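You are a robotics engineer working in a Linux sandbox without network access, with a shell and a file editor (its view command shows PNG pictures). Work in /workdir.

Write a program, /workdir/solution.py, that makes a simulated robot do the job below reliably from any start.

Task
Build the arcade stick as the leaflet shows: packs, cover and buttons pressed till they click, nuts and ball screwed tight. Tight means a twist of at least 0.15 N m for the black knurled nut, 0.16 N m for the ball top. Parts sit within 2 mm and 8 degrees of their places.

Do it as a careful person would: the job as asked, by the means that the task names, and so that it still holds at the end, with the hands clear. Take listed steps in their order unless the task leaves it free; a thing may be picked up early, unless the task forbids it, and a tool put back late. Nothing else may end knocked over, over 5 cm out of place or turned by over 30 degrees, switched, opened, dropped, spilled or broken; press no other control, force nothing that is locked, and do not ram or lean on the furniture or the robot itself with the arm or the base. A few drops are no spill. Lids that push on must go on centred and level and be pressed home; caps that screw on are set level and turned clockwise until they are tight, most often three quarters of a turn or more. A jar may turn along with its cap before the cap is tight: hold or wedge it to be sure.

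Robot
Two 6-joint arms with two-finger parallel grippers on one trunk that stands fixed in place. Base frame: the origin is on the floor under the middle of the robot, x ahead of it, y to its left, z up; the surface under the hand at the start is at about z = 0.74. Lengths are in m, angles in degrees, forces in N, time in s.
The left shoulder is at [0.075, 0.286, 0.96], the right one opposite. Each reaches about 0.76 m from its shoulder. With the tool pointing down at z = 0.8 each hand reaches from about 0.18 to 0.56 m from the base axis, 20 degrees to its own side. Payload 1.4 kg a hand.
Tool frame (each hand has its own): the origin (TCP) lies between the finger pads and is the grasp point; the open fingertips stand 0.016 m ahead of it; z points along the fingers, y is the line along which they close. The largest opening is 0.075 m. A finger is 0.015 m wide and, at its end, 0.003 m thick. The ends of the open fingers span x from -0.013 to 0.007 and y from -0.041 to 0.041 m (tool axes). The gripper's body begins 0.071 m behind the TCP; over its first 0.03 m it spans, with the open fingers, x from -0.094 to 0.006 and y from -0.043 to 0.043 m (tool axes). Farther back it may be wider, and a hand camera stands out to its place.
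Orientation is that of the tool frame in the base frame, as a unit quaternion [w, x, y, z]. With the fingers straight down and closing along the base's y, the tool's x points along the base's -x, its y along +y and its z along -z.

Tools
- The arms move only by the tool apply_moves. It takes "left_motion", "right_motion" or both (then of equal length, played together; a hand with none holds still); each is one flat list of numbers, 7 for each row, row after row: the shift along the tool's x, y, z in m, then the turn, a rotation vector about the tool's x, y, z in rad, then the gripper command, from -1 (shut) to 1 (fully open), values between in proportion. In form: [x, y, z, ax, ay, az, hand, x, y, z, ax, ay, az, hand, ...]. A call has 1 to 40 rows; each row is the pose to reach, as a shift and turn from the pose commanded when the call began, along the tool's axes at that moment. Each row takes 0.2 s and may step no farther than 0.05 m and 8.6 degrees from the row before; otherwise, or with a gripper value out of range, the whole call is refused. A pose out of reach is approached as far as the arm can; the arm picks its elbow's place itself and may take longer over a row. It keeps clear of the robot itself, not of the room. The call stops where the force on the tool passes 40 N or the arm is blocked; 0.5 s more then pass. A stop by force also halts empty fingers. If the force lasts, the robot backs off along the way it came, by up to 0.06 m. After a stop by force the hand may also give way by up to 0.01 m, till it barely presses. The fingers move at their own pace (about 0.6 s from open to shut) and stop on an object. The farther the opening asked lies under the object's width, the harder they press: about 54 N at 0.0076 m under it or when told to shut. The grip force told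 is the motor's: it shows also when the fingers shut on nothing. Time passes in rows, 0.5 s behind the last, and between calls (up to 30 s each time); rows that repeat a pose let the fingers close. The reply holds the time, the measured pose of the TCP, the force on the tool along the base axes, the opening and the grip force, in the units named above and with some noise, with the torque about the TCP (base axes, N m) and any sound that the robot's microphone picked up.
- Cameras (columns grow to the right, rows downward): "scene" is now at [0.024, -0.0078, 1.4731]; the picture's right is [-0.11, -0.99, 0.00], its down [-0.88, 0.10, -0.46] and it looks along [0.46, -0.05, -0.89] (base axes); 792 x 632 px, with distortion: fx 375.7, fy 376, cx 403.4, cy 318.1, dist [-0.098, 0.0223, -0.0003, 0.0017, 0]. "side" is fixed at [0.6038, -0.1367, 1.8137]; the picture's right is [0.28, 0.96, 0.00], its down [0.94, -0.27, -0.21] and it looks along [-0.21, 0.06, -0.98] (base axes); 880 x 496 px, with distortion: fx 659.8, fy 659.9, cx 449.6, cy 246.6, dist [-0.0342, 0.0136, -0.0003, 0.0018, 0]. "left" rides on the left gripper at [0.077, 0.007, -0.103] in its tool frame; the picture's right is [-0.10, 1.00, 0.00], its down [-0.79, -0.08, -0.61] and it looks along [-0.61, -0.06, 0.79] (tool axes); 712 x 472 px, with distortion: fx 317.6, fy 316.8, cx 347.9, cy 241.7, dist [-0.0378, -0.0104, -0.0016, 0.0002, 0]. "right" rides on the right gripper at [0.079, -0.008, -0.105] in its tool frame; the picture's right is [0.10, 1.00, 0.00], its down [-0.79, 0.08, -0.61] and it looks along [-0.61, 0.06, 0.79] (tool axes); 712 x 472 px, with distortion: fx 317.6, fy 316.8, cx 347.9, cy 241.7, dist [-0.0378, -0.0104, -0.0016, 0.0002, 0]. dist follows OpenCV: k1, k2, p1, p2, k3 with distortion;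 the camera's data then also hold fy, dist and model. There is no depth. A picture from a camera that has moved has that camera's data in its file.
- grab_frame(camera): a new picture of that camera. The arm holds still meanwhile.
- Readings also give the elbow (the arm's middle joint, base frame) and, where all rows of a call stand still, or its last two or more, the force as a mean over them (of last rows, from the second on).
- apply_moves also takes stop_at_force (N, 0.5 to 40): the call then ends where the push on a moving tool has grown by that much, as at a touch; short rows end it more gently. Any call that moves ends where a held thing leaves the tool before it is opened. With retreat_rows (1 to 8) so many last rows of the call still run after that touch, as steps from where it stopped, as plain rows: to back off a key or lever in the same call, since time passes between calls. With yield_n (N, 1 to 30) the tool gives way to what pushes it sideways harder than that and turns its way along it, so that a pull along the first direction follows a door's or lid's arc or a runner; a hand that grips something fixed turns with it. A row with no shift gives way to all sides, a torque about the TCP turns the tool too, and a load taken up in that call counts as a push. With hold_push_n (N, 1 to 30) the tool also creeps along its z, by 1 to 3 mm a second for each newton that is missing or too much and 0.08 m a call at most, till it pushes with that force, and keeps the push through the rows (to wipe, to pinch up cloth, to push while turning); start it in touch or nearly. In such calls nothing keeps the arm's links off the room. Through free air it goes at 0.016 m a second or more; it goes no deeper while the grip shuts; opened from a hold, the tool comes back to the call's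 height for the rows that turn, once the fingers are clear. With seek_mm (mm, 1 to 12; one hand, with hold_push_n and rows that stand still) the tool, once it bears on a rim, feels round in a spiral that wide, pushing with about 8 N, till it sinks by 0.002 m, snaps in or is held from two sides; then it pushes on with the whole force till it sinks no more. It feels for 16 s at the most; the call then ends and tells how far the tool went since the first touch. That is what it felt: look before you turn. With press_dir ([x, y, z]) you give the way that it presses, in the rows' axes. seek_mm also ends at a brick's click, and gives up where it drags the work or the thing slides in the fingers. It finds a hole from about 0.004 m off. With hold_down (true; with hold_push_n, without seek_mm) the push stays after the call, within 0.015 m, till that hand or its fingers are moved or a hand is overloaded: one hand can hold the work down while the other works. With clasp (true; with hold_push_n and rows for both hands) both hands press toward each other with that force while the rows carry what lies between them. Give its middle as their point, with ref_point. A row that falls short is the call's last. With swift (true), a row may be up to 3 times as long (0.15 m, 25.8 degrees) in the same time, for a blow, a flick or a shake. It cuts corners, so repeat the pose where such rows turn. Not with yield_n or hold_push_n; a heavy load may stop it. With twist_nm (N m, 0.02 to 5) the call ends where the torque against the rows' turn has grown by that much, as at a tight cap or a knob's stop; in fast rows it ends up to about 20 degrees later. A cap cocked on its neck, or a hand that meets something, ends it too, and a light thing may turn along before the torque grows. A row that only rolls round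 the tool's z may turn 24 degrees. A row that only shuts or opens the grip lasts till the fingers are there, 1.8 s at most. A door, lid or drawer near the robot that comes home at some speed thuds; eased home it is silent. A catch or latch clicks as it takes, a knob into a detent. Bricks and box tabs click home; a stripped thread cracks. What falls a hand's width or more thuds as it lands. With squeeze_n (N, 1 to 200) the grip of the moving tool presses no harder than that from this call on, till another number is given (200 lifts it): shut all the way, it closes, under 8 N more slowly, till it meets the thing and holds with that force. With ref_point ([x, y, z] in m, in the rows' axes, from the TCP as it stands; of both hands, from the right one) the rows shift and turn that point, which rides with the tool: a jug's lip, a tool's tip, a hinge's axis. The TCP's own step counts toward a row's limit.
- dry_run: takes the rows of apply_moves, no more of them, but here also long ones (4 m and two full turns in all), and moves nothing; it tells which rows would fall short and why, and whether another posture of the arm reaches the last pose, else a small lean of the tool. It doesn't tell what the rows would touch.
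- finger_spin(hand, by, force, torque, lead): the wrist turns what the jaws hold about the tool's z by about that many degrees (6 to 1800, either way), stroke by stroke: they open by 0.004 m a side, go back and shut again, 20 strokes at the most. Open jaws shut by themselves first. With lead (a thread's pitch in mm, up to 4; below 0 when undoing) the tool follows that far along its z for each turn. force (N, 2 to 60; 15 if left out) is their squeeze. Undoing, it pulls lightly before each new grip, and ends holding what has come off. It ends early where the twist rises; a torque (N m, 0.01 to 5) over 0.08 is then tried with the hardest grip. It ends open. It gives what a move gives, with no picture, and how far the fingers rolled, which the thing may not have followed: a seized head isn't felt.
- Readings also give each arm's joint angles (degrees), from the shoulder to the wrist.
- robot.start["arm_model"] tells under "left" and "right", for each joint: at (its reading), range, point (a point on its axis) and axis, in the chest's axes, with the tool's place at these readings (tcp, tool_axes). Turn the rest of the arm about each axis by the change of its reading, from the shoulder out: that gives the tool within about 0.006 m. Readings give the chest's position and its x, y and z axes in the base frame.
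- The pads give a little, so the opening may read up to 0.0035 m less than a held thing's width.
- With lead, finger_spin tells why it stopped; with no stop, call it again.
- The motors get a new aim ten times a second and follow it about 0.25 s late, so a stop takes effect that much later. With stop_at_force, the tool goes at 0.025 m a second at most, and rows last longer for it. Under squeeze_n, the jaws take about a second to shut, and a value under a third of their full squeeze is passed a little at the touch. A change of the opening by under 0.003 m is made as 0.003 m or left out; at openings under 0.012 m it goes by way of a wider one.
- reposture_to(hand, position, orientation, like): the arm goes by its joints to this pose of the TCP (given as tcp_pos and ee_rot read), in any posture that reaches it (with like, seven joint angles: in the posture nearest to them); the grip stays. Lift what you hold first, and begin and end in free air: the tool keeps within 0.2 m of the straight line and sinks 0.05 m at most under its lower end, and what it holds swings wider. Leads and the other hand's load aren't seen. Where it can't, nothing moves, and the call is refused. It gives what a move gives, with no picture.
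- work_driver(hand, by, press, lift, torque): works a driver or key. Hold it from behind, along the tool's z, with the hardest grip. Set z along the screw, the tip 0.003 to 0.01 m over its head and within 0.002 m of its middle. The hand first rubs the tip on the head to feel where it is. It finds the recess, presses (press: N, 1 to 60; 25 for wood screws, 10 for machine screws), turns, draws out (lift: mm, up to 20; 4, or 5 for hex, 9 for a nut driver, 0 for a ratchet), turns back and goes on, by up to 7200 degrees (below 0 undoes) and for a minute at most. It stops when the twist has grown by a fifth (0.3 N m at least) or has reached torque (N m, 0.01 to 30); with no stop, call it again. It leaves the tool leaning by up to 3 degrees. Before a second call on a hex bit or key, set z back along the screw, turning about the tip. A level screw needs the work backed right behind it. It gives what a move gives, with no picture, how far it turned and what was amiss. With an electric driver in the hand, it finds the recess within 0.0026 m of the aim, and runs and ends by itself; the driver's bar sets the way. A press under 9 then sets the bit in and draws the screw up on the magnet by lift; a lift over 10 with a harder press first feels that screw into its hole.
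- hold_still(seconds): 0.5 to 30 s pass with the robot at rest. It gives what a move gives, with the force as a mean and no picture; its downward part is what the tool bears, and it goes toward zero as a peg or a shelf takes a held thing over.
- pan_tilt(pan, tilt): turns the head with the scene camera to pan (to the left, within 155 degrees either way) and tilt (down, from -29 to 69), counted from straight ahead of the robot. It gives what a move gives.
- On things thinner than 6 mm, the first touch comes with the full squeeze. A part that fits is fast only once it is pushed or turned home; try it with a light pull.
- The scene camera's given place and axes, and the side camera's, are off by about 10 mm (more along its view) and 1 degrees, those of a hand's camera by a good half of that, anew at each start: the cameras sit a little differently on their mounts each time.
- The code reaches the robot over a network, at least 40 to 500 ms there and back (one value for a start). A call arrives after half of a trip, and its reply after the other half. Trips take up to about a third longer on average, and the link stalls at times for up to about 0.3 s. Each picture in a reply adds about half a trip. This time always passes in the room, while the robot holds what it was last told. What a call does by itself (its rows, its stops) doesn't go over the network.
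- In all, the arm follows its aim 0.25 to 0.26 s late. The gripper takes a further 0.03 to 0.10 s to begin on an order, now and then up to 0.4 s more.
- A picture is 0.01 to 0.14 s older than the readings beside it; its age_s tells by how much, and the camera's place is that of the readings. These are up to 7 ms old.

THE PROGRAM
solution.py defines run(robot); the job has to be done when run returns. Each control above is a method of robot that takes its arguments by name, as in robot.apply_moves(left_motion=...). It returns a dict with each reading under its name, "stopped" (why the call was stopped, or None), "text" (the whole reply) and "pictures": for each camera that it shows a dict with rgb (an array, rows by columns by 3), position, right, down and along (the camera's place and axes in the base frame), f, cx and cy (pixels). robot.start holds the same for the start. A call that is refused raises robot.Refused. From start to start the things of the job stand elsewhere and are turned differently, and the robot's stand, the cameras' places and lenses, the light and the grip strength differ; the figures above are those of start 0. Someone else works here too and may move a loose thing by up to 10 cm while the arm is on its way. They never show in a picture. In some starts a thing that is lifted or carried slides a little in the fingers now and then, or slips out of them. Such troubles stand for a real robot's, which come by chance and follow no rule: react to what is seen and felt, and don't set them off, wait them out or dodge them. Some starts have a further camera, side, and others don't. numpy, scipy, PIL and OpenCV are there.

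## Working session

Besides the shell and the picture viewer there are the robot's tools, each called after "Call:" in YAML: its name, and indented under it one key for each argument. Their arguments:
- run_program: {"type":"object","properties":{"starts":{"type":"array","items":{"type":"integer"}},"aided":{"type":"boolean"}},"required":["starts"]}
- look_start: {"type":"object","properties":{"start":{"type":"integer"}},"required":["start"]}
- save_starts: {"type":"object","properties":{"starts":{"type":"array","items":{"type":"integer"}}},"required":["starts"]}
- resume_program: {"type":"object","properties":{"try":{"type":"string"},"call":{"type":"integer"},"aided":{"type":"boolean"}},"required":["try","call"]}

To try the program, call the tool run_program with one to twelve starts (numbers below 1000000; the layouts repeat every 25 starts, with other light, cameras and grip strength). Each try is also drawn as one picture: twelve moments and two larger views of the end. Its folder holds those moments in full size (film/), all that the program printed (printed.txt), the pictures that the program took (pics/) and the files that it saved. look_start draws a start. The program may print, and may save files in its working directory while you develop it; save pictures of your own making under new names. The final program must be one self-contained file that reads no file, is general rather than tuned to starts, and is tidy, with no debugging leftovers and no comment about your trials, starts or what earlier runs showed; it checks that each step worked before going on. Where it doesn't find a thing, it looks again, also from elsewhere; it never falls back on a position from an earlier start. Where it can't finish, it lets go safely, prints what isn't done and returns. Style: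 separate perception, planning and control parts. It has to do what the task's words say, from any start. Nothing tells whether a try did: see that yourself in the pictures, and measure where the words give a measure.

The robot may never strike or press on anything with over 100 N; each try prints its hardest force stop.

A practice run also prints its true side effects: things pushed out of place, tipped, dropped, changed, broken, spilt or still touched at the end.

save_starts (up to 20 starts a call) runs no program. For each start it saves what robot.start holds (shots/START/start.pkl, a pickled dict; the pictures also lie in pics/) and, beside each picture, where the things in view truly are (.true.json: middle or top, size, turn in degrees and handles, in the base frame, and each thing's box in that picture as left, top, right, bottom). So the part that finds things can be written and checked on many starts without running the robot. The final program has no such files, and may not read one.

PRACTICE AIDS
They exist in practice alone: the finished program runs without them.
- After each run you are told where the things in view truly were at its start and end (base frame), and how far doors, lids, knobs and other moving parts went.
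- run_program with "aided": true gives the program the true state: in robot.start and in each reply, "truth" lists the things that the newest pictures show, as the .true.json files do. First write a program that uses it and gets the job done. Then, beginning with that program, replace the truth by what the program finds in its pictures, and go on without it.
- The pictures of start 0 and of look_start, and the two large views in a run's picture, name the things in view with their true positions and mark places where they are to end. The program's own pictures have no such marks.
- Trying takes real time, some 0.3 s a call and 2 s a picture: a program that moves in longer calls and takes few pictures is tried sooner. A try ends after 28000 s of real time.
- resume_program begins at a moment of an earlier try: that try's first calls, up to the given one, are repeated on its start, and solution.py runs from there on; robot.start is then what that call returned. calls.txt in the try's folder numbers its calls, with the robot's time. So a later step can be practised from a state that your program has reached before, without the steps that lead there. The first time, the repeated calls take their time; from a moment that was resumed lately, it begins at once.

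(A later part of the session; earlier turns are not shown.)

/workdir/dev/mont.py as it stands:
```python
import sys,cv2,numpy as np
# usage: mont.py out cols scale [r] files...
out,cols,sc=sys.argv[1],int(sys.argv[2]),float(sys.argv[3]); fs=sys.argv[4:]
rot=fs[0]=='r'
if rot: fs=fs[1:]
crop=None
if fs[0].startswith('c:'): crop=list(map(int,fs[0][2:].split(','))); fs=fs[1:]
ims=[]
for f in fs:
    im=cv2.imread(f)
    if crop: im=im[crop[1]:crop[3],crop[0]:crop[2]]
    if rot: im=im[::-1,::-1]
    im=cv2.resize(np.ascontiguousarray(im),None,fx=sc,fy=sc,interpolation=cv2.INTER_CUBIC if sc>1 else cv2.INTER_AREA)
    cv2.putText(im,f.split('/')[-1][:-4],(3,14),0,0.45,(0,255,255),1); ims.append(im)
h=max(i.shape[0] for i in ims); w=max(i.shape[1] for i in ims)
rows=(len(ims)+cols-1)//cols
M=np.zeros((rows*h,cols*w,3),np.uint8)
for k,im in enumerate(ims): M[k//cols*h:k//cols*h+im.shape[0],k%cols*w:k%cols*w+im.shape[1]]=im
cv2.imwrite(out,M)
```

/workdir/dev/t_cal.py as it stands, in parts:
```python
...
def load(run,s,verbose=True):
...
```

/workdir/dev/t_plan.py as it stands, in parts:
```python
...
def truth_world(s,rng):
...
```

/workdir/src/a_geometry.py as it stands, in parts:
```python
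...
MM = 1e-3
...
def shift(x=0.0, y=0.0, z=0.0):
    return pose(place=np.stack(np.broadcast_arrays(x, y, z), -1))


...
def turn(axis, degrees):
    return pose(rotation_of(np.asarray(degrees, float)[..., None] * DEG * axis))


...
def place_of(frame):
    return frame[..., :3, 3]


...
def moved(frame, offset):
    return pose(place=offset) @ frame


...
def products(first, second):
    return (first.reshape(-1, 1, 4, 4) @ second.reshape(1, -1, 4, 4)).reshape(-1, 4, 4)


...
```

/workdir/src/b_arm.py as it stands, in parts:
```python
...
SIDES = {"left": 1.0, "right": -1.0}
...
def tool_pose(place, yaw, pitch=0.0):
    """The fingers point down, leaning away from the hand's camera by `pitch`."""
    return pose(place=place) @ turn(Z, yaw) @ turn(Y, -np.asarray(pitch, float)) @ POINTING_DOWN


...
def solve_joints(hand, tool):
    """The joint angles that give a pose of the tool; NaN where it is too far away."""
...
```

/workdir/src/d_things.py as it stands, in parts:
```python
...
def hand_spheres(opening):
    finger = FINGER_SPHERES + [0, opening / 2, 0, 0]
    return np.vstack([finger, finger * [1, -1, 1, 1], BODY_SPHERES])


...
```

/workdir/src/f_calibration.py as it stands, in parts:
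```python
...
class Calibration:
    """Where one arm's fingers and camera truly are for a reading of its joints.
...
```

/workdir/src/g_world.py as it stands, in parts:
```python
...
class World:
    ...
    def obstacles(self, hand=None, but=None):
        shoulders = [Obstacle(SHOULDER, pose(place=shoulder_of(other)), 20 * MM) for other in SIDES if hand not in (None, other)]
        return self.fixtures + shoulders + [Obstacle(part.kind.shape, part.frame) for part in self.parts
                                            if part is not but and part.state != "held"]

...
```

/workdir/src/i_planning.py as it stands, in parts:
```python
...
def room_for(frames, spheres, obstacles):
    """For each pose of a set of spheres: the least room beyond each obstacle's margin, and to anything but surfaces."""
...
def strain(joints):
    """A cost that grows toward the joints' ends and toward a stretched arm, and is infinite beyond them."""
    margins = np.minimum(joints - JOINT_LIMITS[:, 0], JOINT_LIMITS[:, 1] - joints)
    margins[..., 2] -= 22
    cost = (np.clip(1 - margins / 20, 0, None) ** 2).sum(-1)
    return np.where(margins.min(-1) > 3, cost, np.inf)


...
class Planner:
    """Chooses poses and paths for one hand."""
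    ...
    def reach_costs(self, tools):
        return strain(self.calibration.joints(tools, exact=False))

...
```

View /workdir/v/a.png

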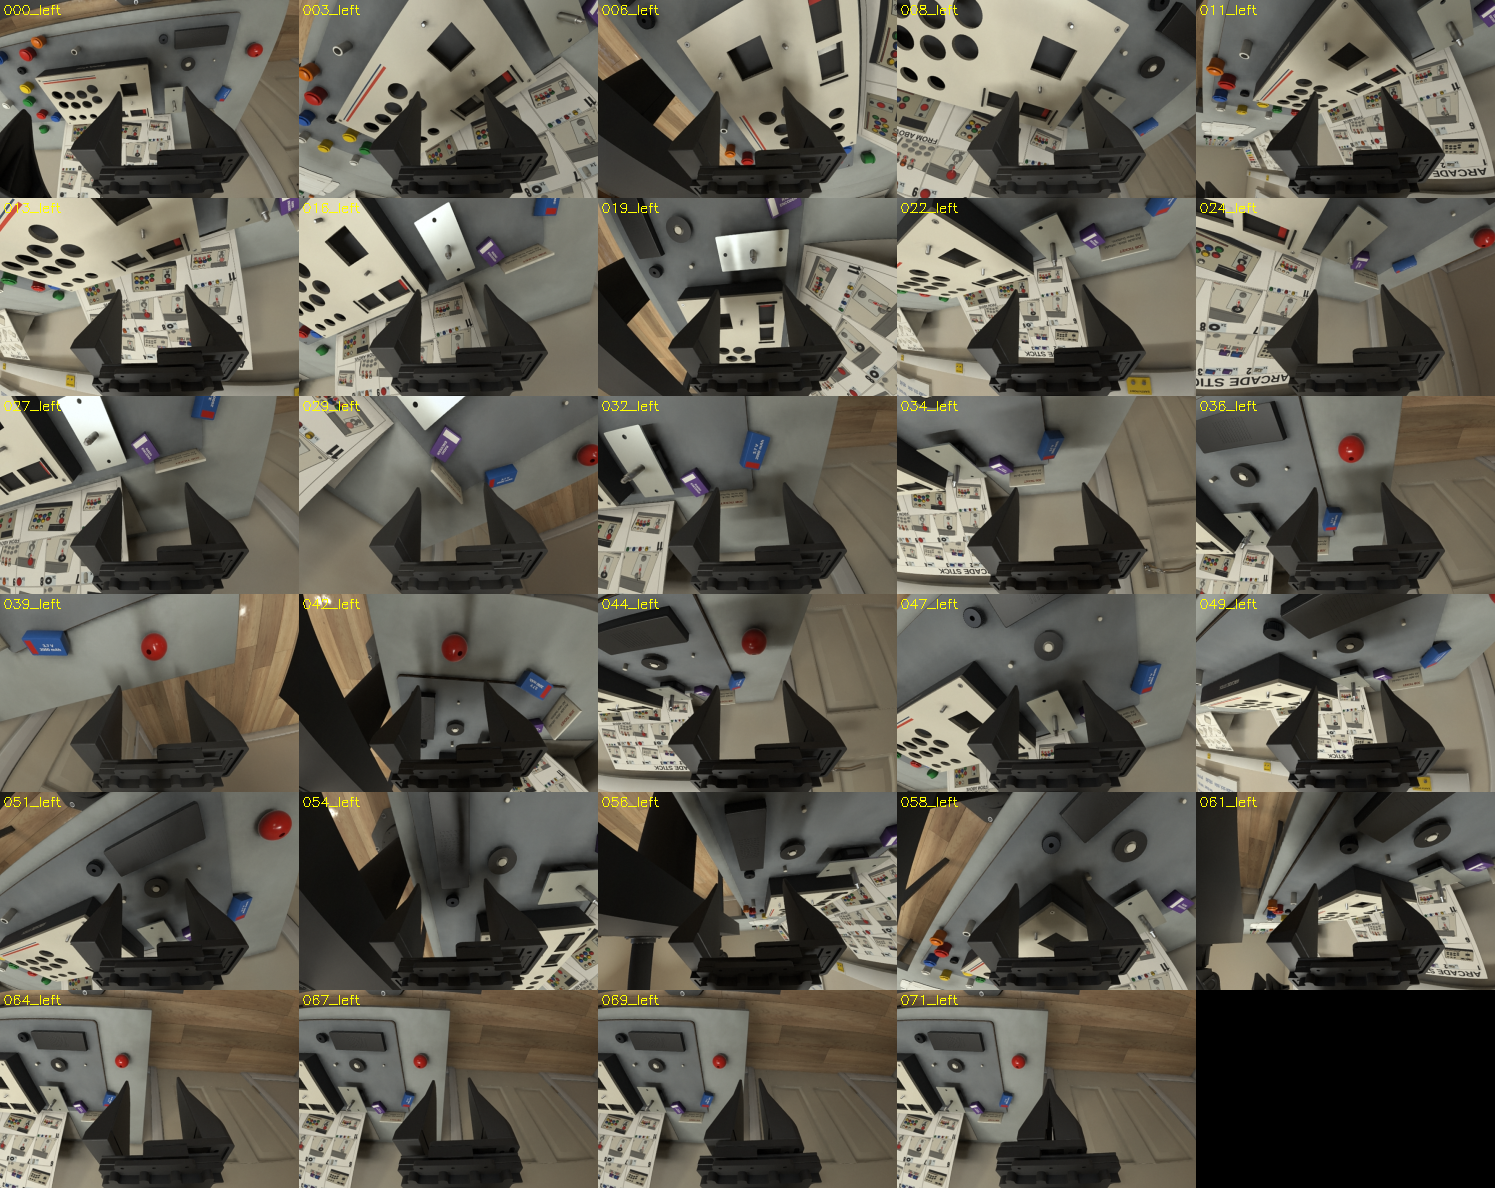

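```bash
cd /workdir && python3 dev/mont.py v/a.png 2 1.1 r runs/003_start0/pics/0{09,12,14,16,19,21}_left.png
```

```text
(no output)
```

View /workdir/v/a.png

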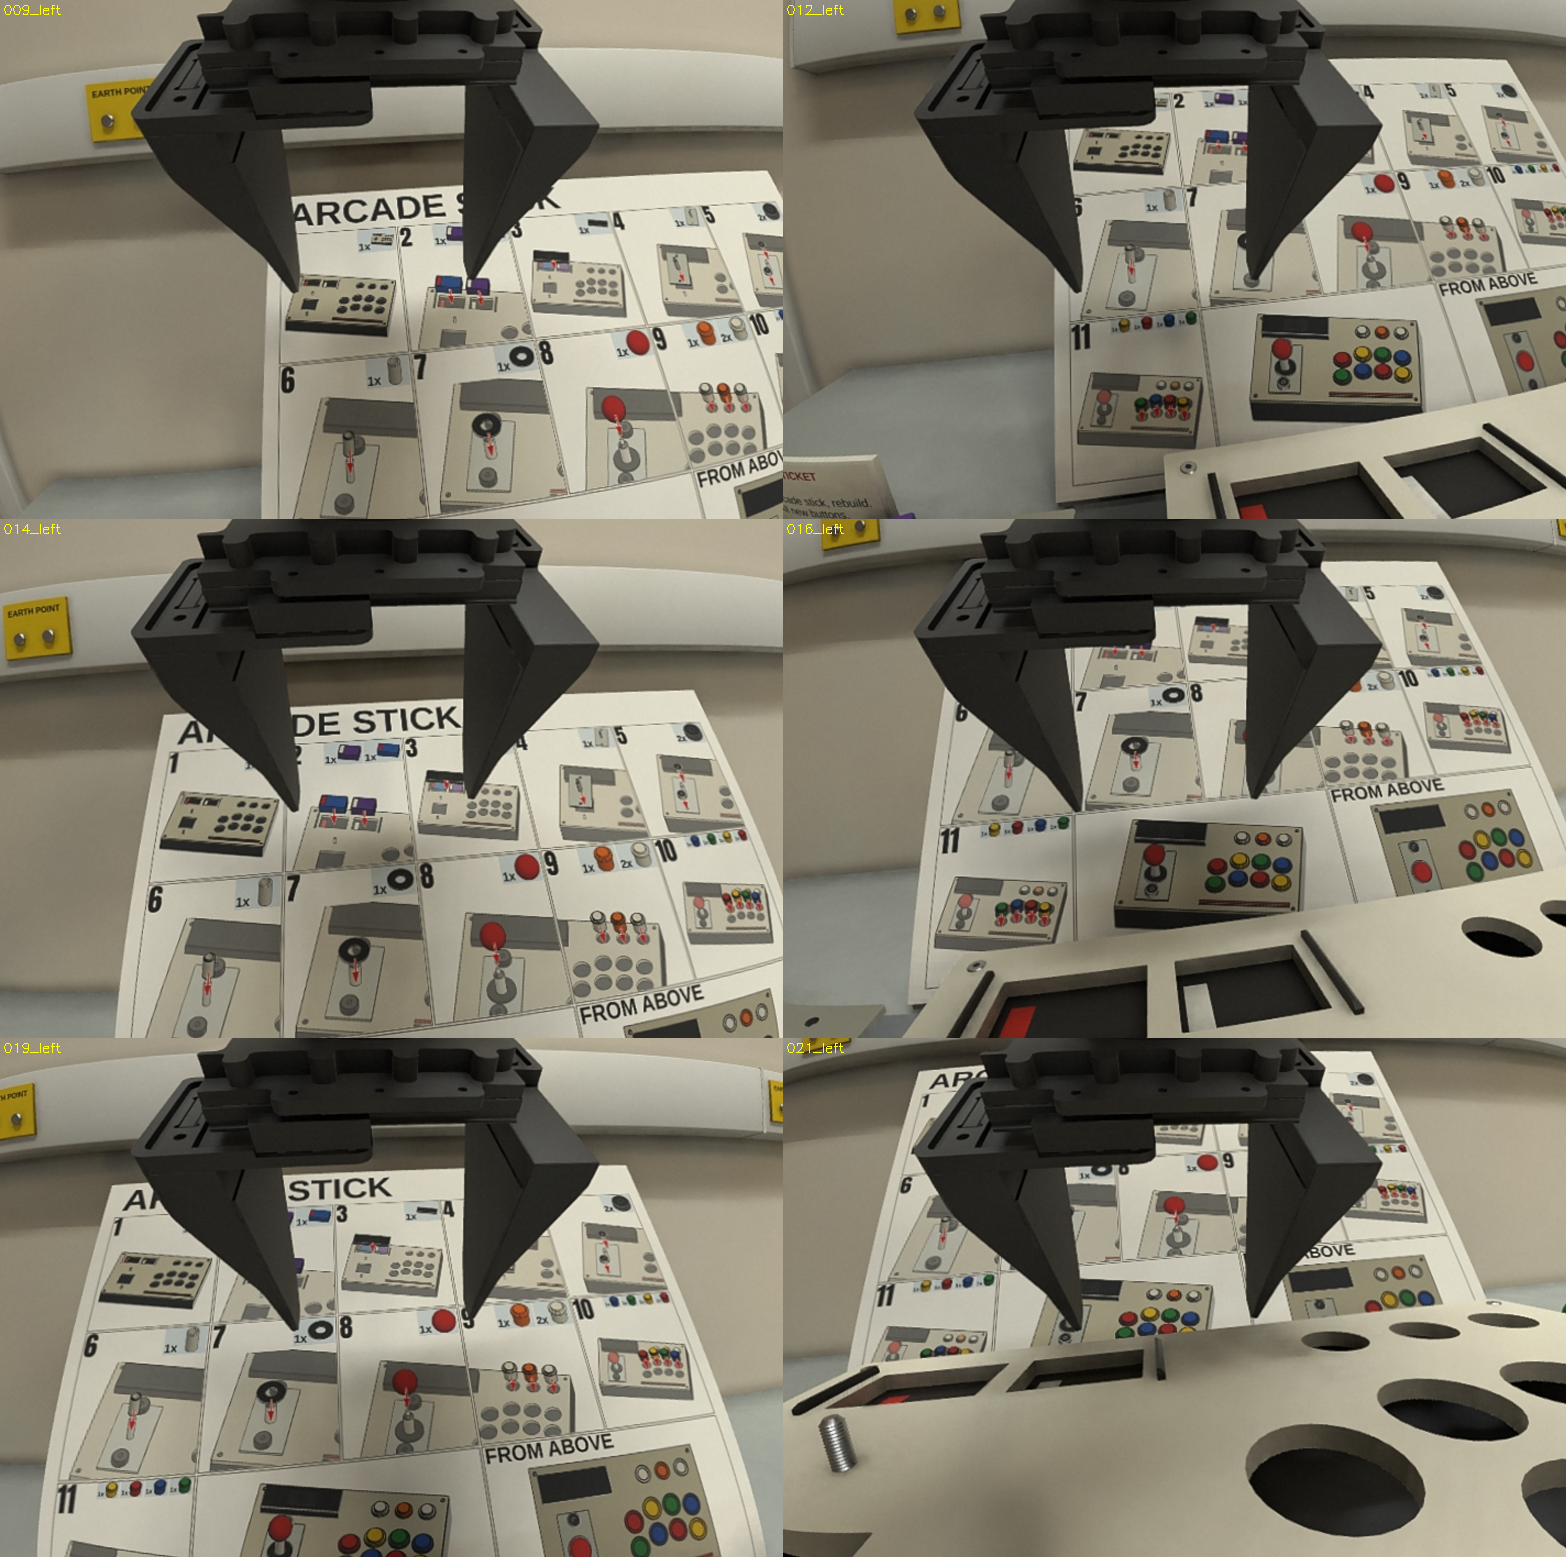

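```bash
cd /workdir && cat > dev/t_reach.py <<'E'
exec(open('dev/t_plan.py').read().split("if __name__")[0])
seen={}
for s in range(25):
    W=truth_world(s,np.random.default_rng(0)); c=tuple(np.round(place_of(W.case)[:2]-[.401,-.09],3)+0); seen.setdefault(c,[]).append(s)
for c,ss in sorted(seen.items()):
    txt=''
    for name,at,z in (('far',STUDS[0],.825),('near',STUDS[1],.825),('ball',LEVER_HOLE,.857)):
        p=np.r_[.401+c[0]+at[0]*MM,-.09+c[1]+at[1]*MM,z]
        for h in SIDES:
          o=[]
          for pitch in (0,20):
            q=solve_joints(h,tool_pose(p,np.arange(0,360,2),pitch)); ok=np.isfinite(strain(q)); o.append(ok.sum()*2)
          txt+=f' {name}{h[0]}{o[0]}/{o[1]}'
    print([float(x) for x in c],ss,txt)
E
python3 dev/t_reach.py
```

```text
[-0.001, 0.0] [0]  farl240/222 farr240/224 nearl242/222 nearr242/222 balll240/224 ballr242/222
[-0.001, 0.05] [10]  farl240/224 farr118/220 nearl242/224 nearr240/224 balll242/224 ballr226/224
[-0.001, 0.1] [6, 9, 13]  farl240/224 farr18/136 nearl244/222 nearr172/224 balll242/222 ballr68/182
[-0.001, 0.15] [5]  farl242/224 farr0/0 nearl244/222 nearr44/162 balll244/222 ballr0/60
[-0.001, 0.2] [1, 18, 23]  farl242/222 farr0/0 nearl246/222 nearr0/0 balll244/222 ballr0/0
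[0.049, 0.0] [17]  farl108/216 farr102/212 nearl240/224 nearr240/224 balll240/224 ballr210/224
[0.049, 0.05] [16]  farl240/224 farr20/136 nearl242/222 nearr240/224 balll240/224 ballr76/188
[0.049, 0.1] [15]  farl240/222 farr0/0 nearl242/222 nearr74/196 balll240/224 ballr0/94
[0.049, 0.15] [11, 24]  farl242/222 farr0/0 nearl244/224 nearr0/76 balll242/222 ballr0/0
[0.099, 0.0] [3, 4]  farl0/116 farr0/108 nearl240/224 nearr240/224 balll68/182 ballr62/178
[0.099, 0.05] [12, 19, 21, 22]  farl68/186 farr0/0 nearl240/222 nearr82/202 balll156/224 ballr0/92
[0.099, 0.15] [20]  farl238/224 farr0/0 nearl242/222 nearr0/0 balll240/224 ballr0/0
[0.099, 0.2] [2]  farl240/224 farr0/0 nearl242/224 nearr0/0 balll240/224 ballr0/0
[0.149, 0.0] [8, 14]  farl0/0 farr0/0 nearl72/192 nearr64/186 balll0/56 ballr0/42
[0.149, 0.05] [7]  farl0/24 farr0/0 nearl158/224 nearr0/98 balll26/146 ballr0/0
```

```bash
cd /workdir && cat > /tmp/t.py <<'E'
exec(open('dev/t_plan.py').read().split("if __name__")[0])
for s in (8,7,3):
  W=truth_world(s,np.random.default_rng(0)); PL={h:Planner(W,Calibration(h,shift(.078,0,-.104))) for h in SIDES}
  for p in PL.values(): p.calibration.terms[6:]=0
  for st in LEAFLET_STEPS[:3]+LEAFLET_STEPS[9:10]:
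    goal=W.case@shift(z=st.let_go)@st.seat
    for h in SIDES:
      for name,cl,wd in (('across',BOTH_WAYS,.028),('end',CROSSWISE,.048)):
        ang=np.arange(-75,76,5.); G=products(cl,turn(Y,180+ang)@shift(.001,0,.003-FINGERTIP)); T=goal@shift(z=.005)@G
        a=np.isfinite(PL[h].reach_costs(T)); b=np.isfinite(PL[h].reach_costs(moved(T,.02*Z))); r=room_for(T,hand_spheres(wd+.005),W.obstacles(h))[0]>0
        A=np.r_[ang,ang]
        if a.any(): print(s,st.kind.name,h,name,'reach',A[a].astype(int).tolist(),'hover',A[a&b].astype(int).tolist(),'room',A[a&r].astype(int).tolist())
E
python3 /tmp/t.py | cut -c1-260 | grep -v "^3"
```

```text
8 battery pack left across reach [-75, -70] hover [-75, -70] room []
8 battery pack left end reach [-75, -70, -65, -60, -55, -50, -45, -40, -35] hover [-75, -70, -65, -60, -55, -50, -45, -40] room []
8 battery pack right across reach [-75, -70] hover [-75, -70] room []
8 battery pack right end reach [-75, -70, -65, -60, -55, -50, -45, -40] hover [-75, -70, -65, -60, -55, -50, -45, -40] room []
8 encoder left across reach [-75] hover [-75] room []
8 encoder left end reach [-75, -70, -65, -60, -55, -50, -45] hover [-75, -70, -65, -60, -55, -50, -45] room []
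8 encoder right across reach [-75, -70] hover [-75, -70] room []
8 encoder right end reach [-75, -70, -65, -60, -55, -50, -45, -40, -35] hover [-75, -70, -65, -60, -55, -50, -45, -40, -35] room []
8 bay cover left across reach [-75, -70] hover [-75, -70] room []
8 bay cover left end reach [-75, -70, -65, -60, -55, -50, -45, -40] hover [-75, -70, -65, -60, -55, -50, -45, -40] room [-45, -40]
8 bay cover right across reach [-75, -70] hover [-75, -70] room []
8 bay cover right end reach [-75, -70, -65, -60, -55, -50, -45, -40, -35] hover [-75, -70, -65, -60, -55, -50, -45, -40] room [-45, -40, -35]
8 white button left across reach [-75, -70] hover [-75, -70] room []
8 white button right across reach [-75, -70, -65, -60, -55, -50, -45, -40, -35, -30, -25] hover [-75, -70, -65, -60, -55, -50, -45, -40, -35, -30, -25] room [-45, -40, -35, -30, -25]
7 battery pack left across reach [-75, -70] hover [-75, -70] room []
7 battery pack left end reach [-75, -70, -65, -60, -55, -50, -45, -40, -35, -30] hover [-75, -70, -65, -60, -55, -50, -45, -40, -35, -30] room []
7 battery pack right across reach [-75] hover [-75] room []
7 battery pack right end reach [-75, -70, -65, -60, -55, -50] hover [-75, -70, -65, -60, -55, -50] room []
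7 encoder left across reach [-75, -70] hover [-75, -70] room []
7 encoder left end reach [-75, -70, -65, -60, -55, -50, -45, -40] hover [-75, -70, -65, -60, -55, -50, -45, -40] room []
7 encoder right across reach [-75, -70] hover [-75, -70] room []
7 encoder right end reach [-75, -70, -65, -60, -55, -50, -45, -40] hover [-75, -70, -65, -60, -55, -50, -45, -40] room []
7 bay cover left across reach [-75, -70] hover [-75, -70] room []
7 bay cover left end reach [-75, -70, -65, -60, -55, -50, -45, -40, -35] hover [-75, -70, -65, -60, -55, -50, -45, -40, -35] room [-45, -40, -35]
7 bay cover right across reach [-75] hover [-75] room []
7 bay cover right end reach [-75, -70, -65, -60, -55, -50, -45] hover [-75, -70, -65, -60, -55, -50, -45] room [-45]
7 white button left across reach [-75, -70, -65, -60, -55] hover [-75, -70, -65, -60, -55] room []
7 white button right across reach [-75, -70, -65, -60, -55, -50, -45, -40, -35, -30] hover [-75, -70, -65, -60, -55, -50, -45, -40, -35, -30] room [-45, -40, -35, -30]
7 white button right end reach [-75] hover [-75] room []
```

```bash
cd /workdir && cat > /tmp/t.py <<'E'
exec(open('dev/lib.py').read())
R=pickle.load(open('runs/008_start0/rec.pkl','rb'))+pickle.load(open('runs/008_start3/rec.pkl','rb'))
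for name in 'abcde':
    e=np.array([r['q']-r['qc'] for r in R if r['tag']=='dither' and r['info'][0]==name]); print(name,len(e),e.mean(0),e.std(0))
for tag in ('descent','ddescent'):
    e=np.array([r['q']-r['info'][0] for r in R if r['tag']==tag]); print(tag,len(e),e.mean(0),e.std(0))
print(R[-5]['last'])
E
python3 /tmp/t.py; python3 dev/t_cal.py | cut -c1-170 | head -24
```

```text
a 24 [0.01 0.22 0.   0.05 0.03 0.01] [0.11 0.24 0.57 0.39 0.11 0.12]
b 24 [ 0.01  0.21 -0.18  0.14 -0.02  0.02] [0.08 0.26 0.5  0.31 0.08 0.11]
c 24 [-0.01  0.14  0.17 -0.01 -0.01  0.01] [0.1  0.2  0.61 0.34 0.11 0.13]
d 24 [-0.02  0.17  0.15 -0.02  0.02 -0.01] [0.09 0.23 0.5  0.34 0.11 0.14]
e 24 [-0.01  0.13  0.04  0.08  0.02  0.01] [0.07 0.17 0.27 0.17 0.1  0.12]
descent 24 [ 0.03  0.14  0.1   0.03 -0.01  0.03] [0.06 0.26 0.4  0.3  0.07 0.11]
ddescent 24 [ 0.01  0.25 -0.39  0.36  0.01  0.03] [0.11 0.35 0.46 0.31 0.1  0.09]
{'stopped': None, 'text': "t: 301.2\nleft_tcp_pos: [0.2473, 0.5049, 0.9948]\nleft_ee_rot: [0.002, -0.261, 0.965, -0.003]\nleft_wrist_force: [-0.6, 0.4, -0.4]\nleft_ft_torque: [0.0, -0.01, 0.03]\nleft_gripper_width: 0.0\nleft_grasp_force: 39.7\nleft_joint angles: [-45.4, 10.5, 0.0, 89.7, 79.8, 89.6, -15.2]\nleft_elbow: [0.1078, 0.349, 1.2199]\nright_tcp_pos: [0.5088, 0.0082, 0.9015]\nright_ee_rot: [0.198, -0.279, 0.938, 0.057]\nright_wrist_force: [-3.3, -1.7, -0.5]\nright_ft_torque: [0.05, -0.01, 0.06]\nright_gripper_width: 0.0\nright_grasp_force: 39.6\nright_joint angles: [34.6, 55.3, 0.0, 41.8, 59.1, 90.8, 1.3]\nright_elbow: [0.2549, -0.165, 1.11]\nright joints allow a turn about the tool's z of: [120.0, -120.0]\nchest position: [0.0001, -0.0001, 0.96]\nchest axes: [[1.0, 0.0, 0.0], [0.0, 1.0, 0.0], [0.0, 0.0, 1.0]]\nhead pan, tilt: [-9.0, 60.6]", 't': 301.2, 'left_tcp_pos':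 [0.2473, 0.5049, 0.9948], 'left_ee_rot': [0.002, -0.261, 0.965, -0.003], 'left_wrist_force': [-0.6, 0.4, -0.4], 'left_ft_torque': [0.0, -0.01, 0.03], 'left_gripper_width': 0.0, 'left_grasp_force': 39.7, 'left_joint angles': [-45.4, 10.5, 0.0, 89.7, 79.8, 89.6, -15.2], 'left_elbow': [0.1078, 0.349, 1.2199], 'right_tcp_pos': [0.5088, 0.0082, 0.9015], 'right_ee_rot': [0.198, -0.279, 0.938, 0.057], 'right_wrist_force': [-3.3, -1.7, -0.5], 'right_ft_torque': [0.05, -0.01, 0.06], 'right_gripper_width': 0.0, 'right_grasp_force': 39.6, 'right_joint angles': [34.6, 55.3, 0.0, 41.8, 59.1, 90.8, 1.3], 'right_elbow': [0.2549, -0.165, 1.11], "right joints allow a turn about the tool's z of": [120.0, -120.0], 'chest position': [0.0001, -0.0001, 0.96], 'chest axes': [[1.0, 0.0, 0.0], [0.0, 1.0, 0.0], [0.0, 0.0, 1.0]], 'head pan, tilt': [-9.0, 60.6]}
case [414.07   9.96 803.87] 0.9246044894855406 524 0.09224581718444824
left fingers 0.869989841507957 106 [-2.33  0.65  3.3  -0.14 -0.02 -0.01] 0.10612845420837402
1 search sup 0.92 451 pred err [ 1.29 -0.12  2.04 -0.99 -1.89  2.7 ] sd [0.57 0.34 0.47 0.08 0.12 0.06] 0.07 0.00
2 search sup 0.92 406 pred err [-0.47 -0.67 -0.02 -0.11 -0.05  0.08] sd [0.7  0.36 0.42 0.09 0.15 0.05] 0.07 0.00
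3 search sup 0.90 370 pred err [ 1.35 -0.59 -0.73 -0.01  0.14  0.02] sd [0.43 0.92 0.65 0.14 0.12 0.1 ] 0.07 0.00
4 direct sup 0.88 231 pred err [ 0.12 -0.01 -0.46  0.19  0.24 -0.12] sd [0.87 0.78 0.28 0.18 0.21 0.06] 0.01 0.00
5 direct sup 0.89 456 pred err [ 0.12  0.36 -0.47 -0.12 -0.02 -0.  ] sd [0.58 0.27 0.61 0.08 0.13 0.06] 0.01 0.00
6 direct sup 0.90 381 pred err [ 0.44 -0.02 -0.08  0.02 -0.17 -0.05] sd [0.76 0.62 0.17 0.14 0.17 0.05] 0.01 0.00
7 direct sup 0.91 445 pred err [ 1.2   0.22  0.5  -0.05  0.29 -0.04] sd [0.76 0.72 0.48 0.12 0.16 0.06] 0.01 0.00
8 direct sup 0.90 381 pred err [ 0.08 -0.01 -0.06  0.05  0.17  0.03] sd [0.53 0.4  0.5  0.09 0.14 0.05] 0.01 0.00
9 direct sup 0.91 413 pred err [ 1.19  0.18  0.33  0.01  0.22 -0.  ] sd [1.49 1.05 0.64 0.19 0.28 0.06] 0.01 0.00
10 direct sup 0.90 455 pred err [-0.04 -0.15  0.05  0.04  0.09 -0.03] sd [0.44 0.25 0.47 0.07 0.1  0.05] 0.01 0.00
11 direct sup 0.89 428 pred err [-0.69 -0.32 -0.53  0.06 -0.13 -0.07] sd [0.46 0.43 0.43 0.08 0.13 0.06] 0.01 0.00
12 direct sup 0.89 472 pred err [-0.46 -0.51 -0.05 -0.07 -0.03  0.02] sd [0.63 0.47 0.54 0.09 0.13 0.06] 0.01 0.00
13 direct sup 0.92 452 pred err [ 0.11 -0.04 -0.    0.05  0.06  0.  ] sd [0.72 0.36 0.5  0.09 0.14 0.05] 0.01 0.00
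14 direct sup 0.91 412 pred err [-0.71 -0.18  0.03  0.03 -0.13  0.1 ] sd [0.82 0.62 0.47 0.12 0.17 0.05] 0.01 0.00
15 direct sup 0.91 341 pred err [-0.3  -0.86  0.36  0.02 -0.05 -0.05] sd [0.76 0.46 0.27 0.11 0.17 0.04] 0.01 0.00
16 direct sup 0.90 442 pred err [ 0.37  0.31 -0.48 -0.03  0.   -0.03] sd [0.52 0.68 0.89 0.12 0.15 0.07] 0.01 0.00
[-0.36 -0.13 -0.2  -2.93  0.16  2.34  0.07  0.05  0.06  0.22  0.47  0.31 -0.14 -0.03 -0.01 -0.02 -0.08 -0.04] [[-4.17 -2.06 -0.01  0.11 -0.61  0.23]
 [-0.65 -0.59 -0.34 -0.01  0.02  0.01]
 [-2.41  0.67  3.29 -0.13  0.01 -0.02]]
right fingers 0.8536461899240003 106 [ 2.84  1.85  4.67  0.06  0.   -0.27] 0.12375831604003906
17 search sup 0.92 361 pred err [ 26.2  -12.01 -11.51  -0.82   5.03  -0.04] sd [0.84 0.64 0.62 0.13 0.18 0.05] 0.08 0.00
18 search sup 0.92 349 pred err [ 0.39  2.51  3.38  0.08 -0.33 -0.02] sd [0.89 0.37 0.46 0.09 0.22 0.04] 0.07 0.00
```

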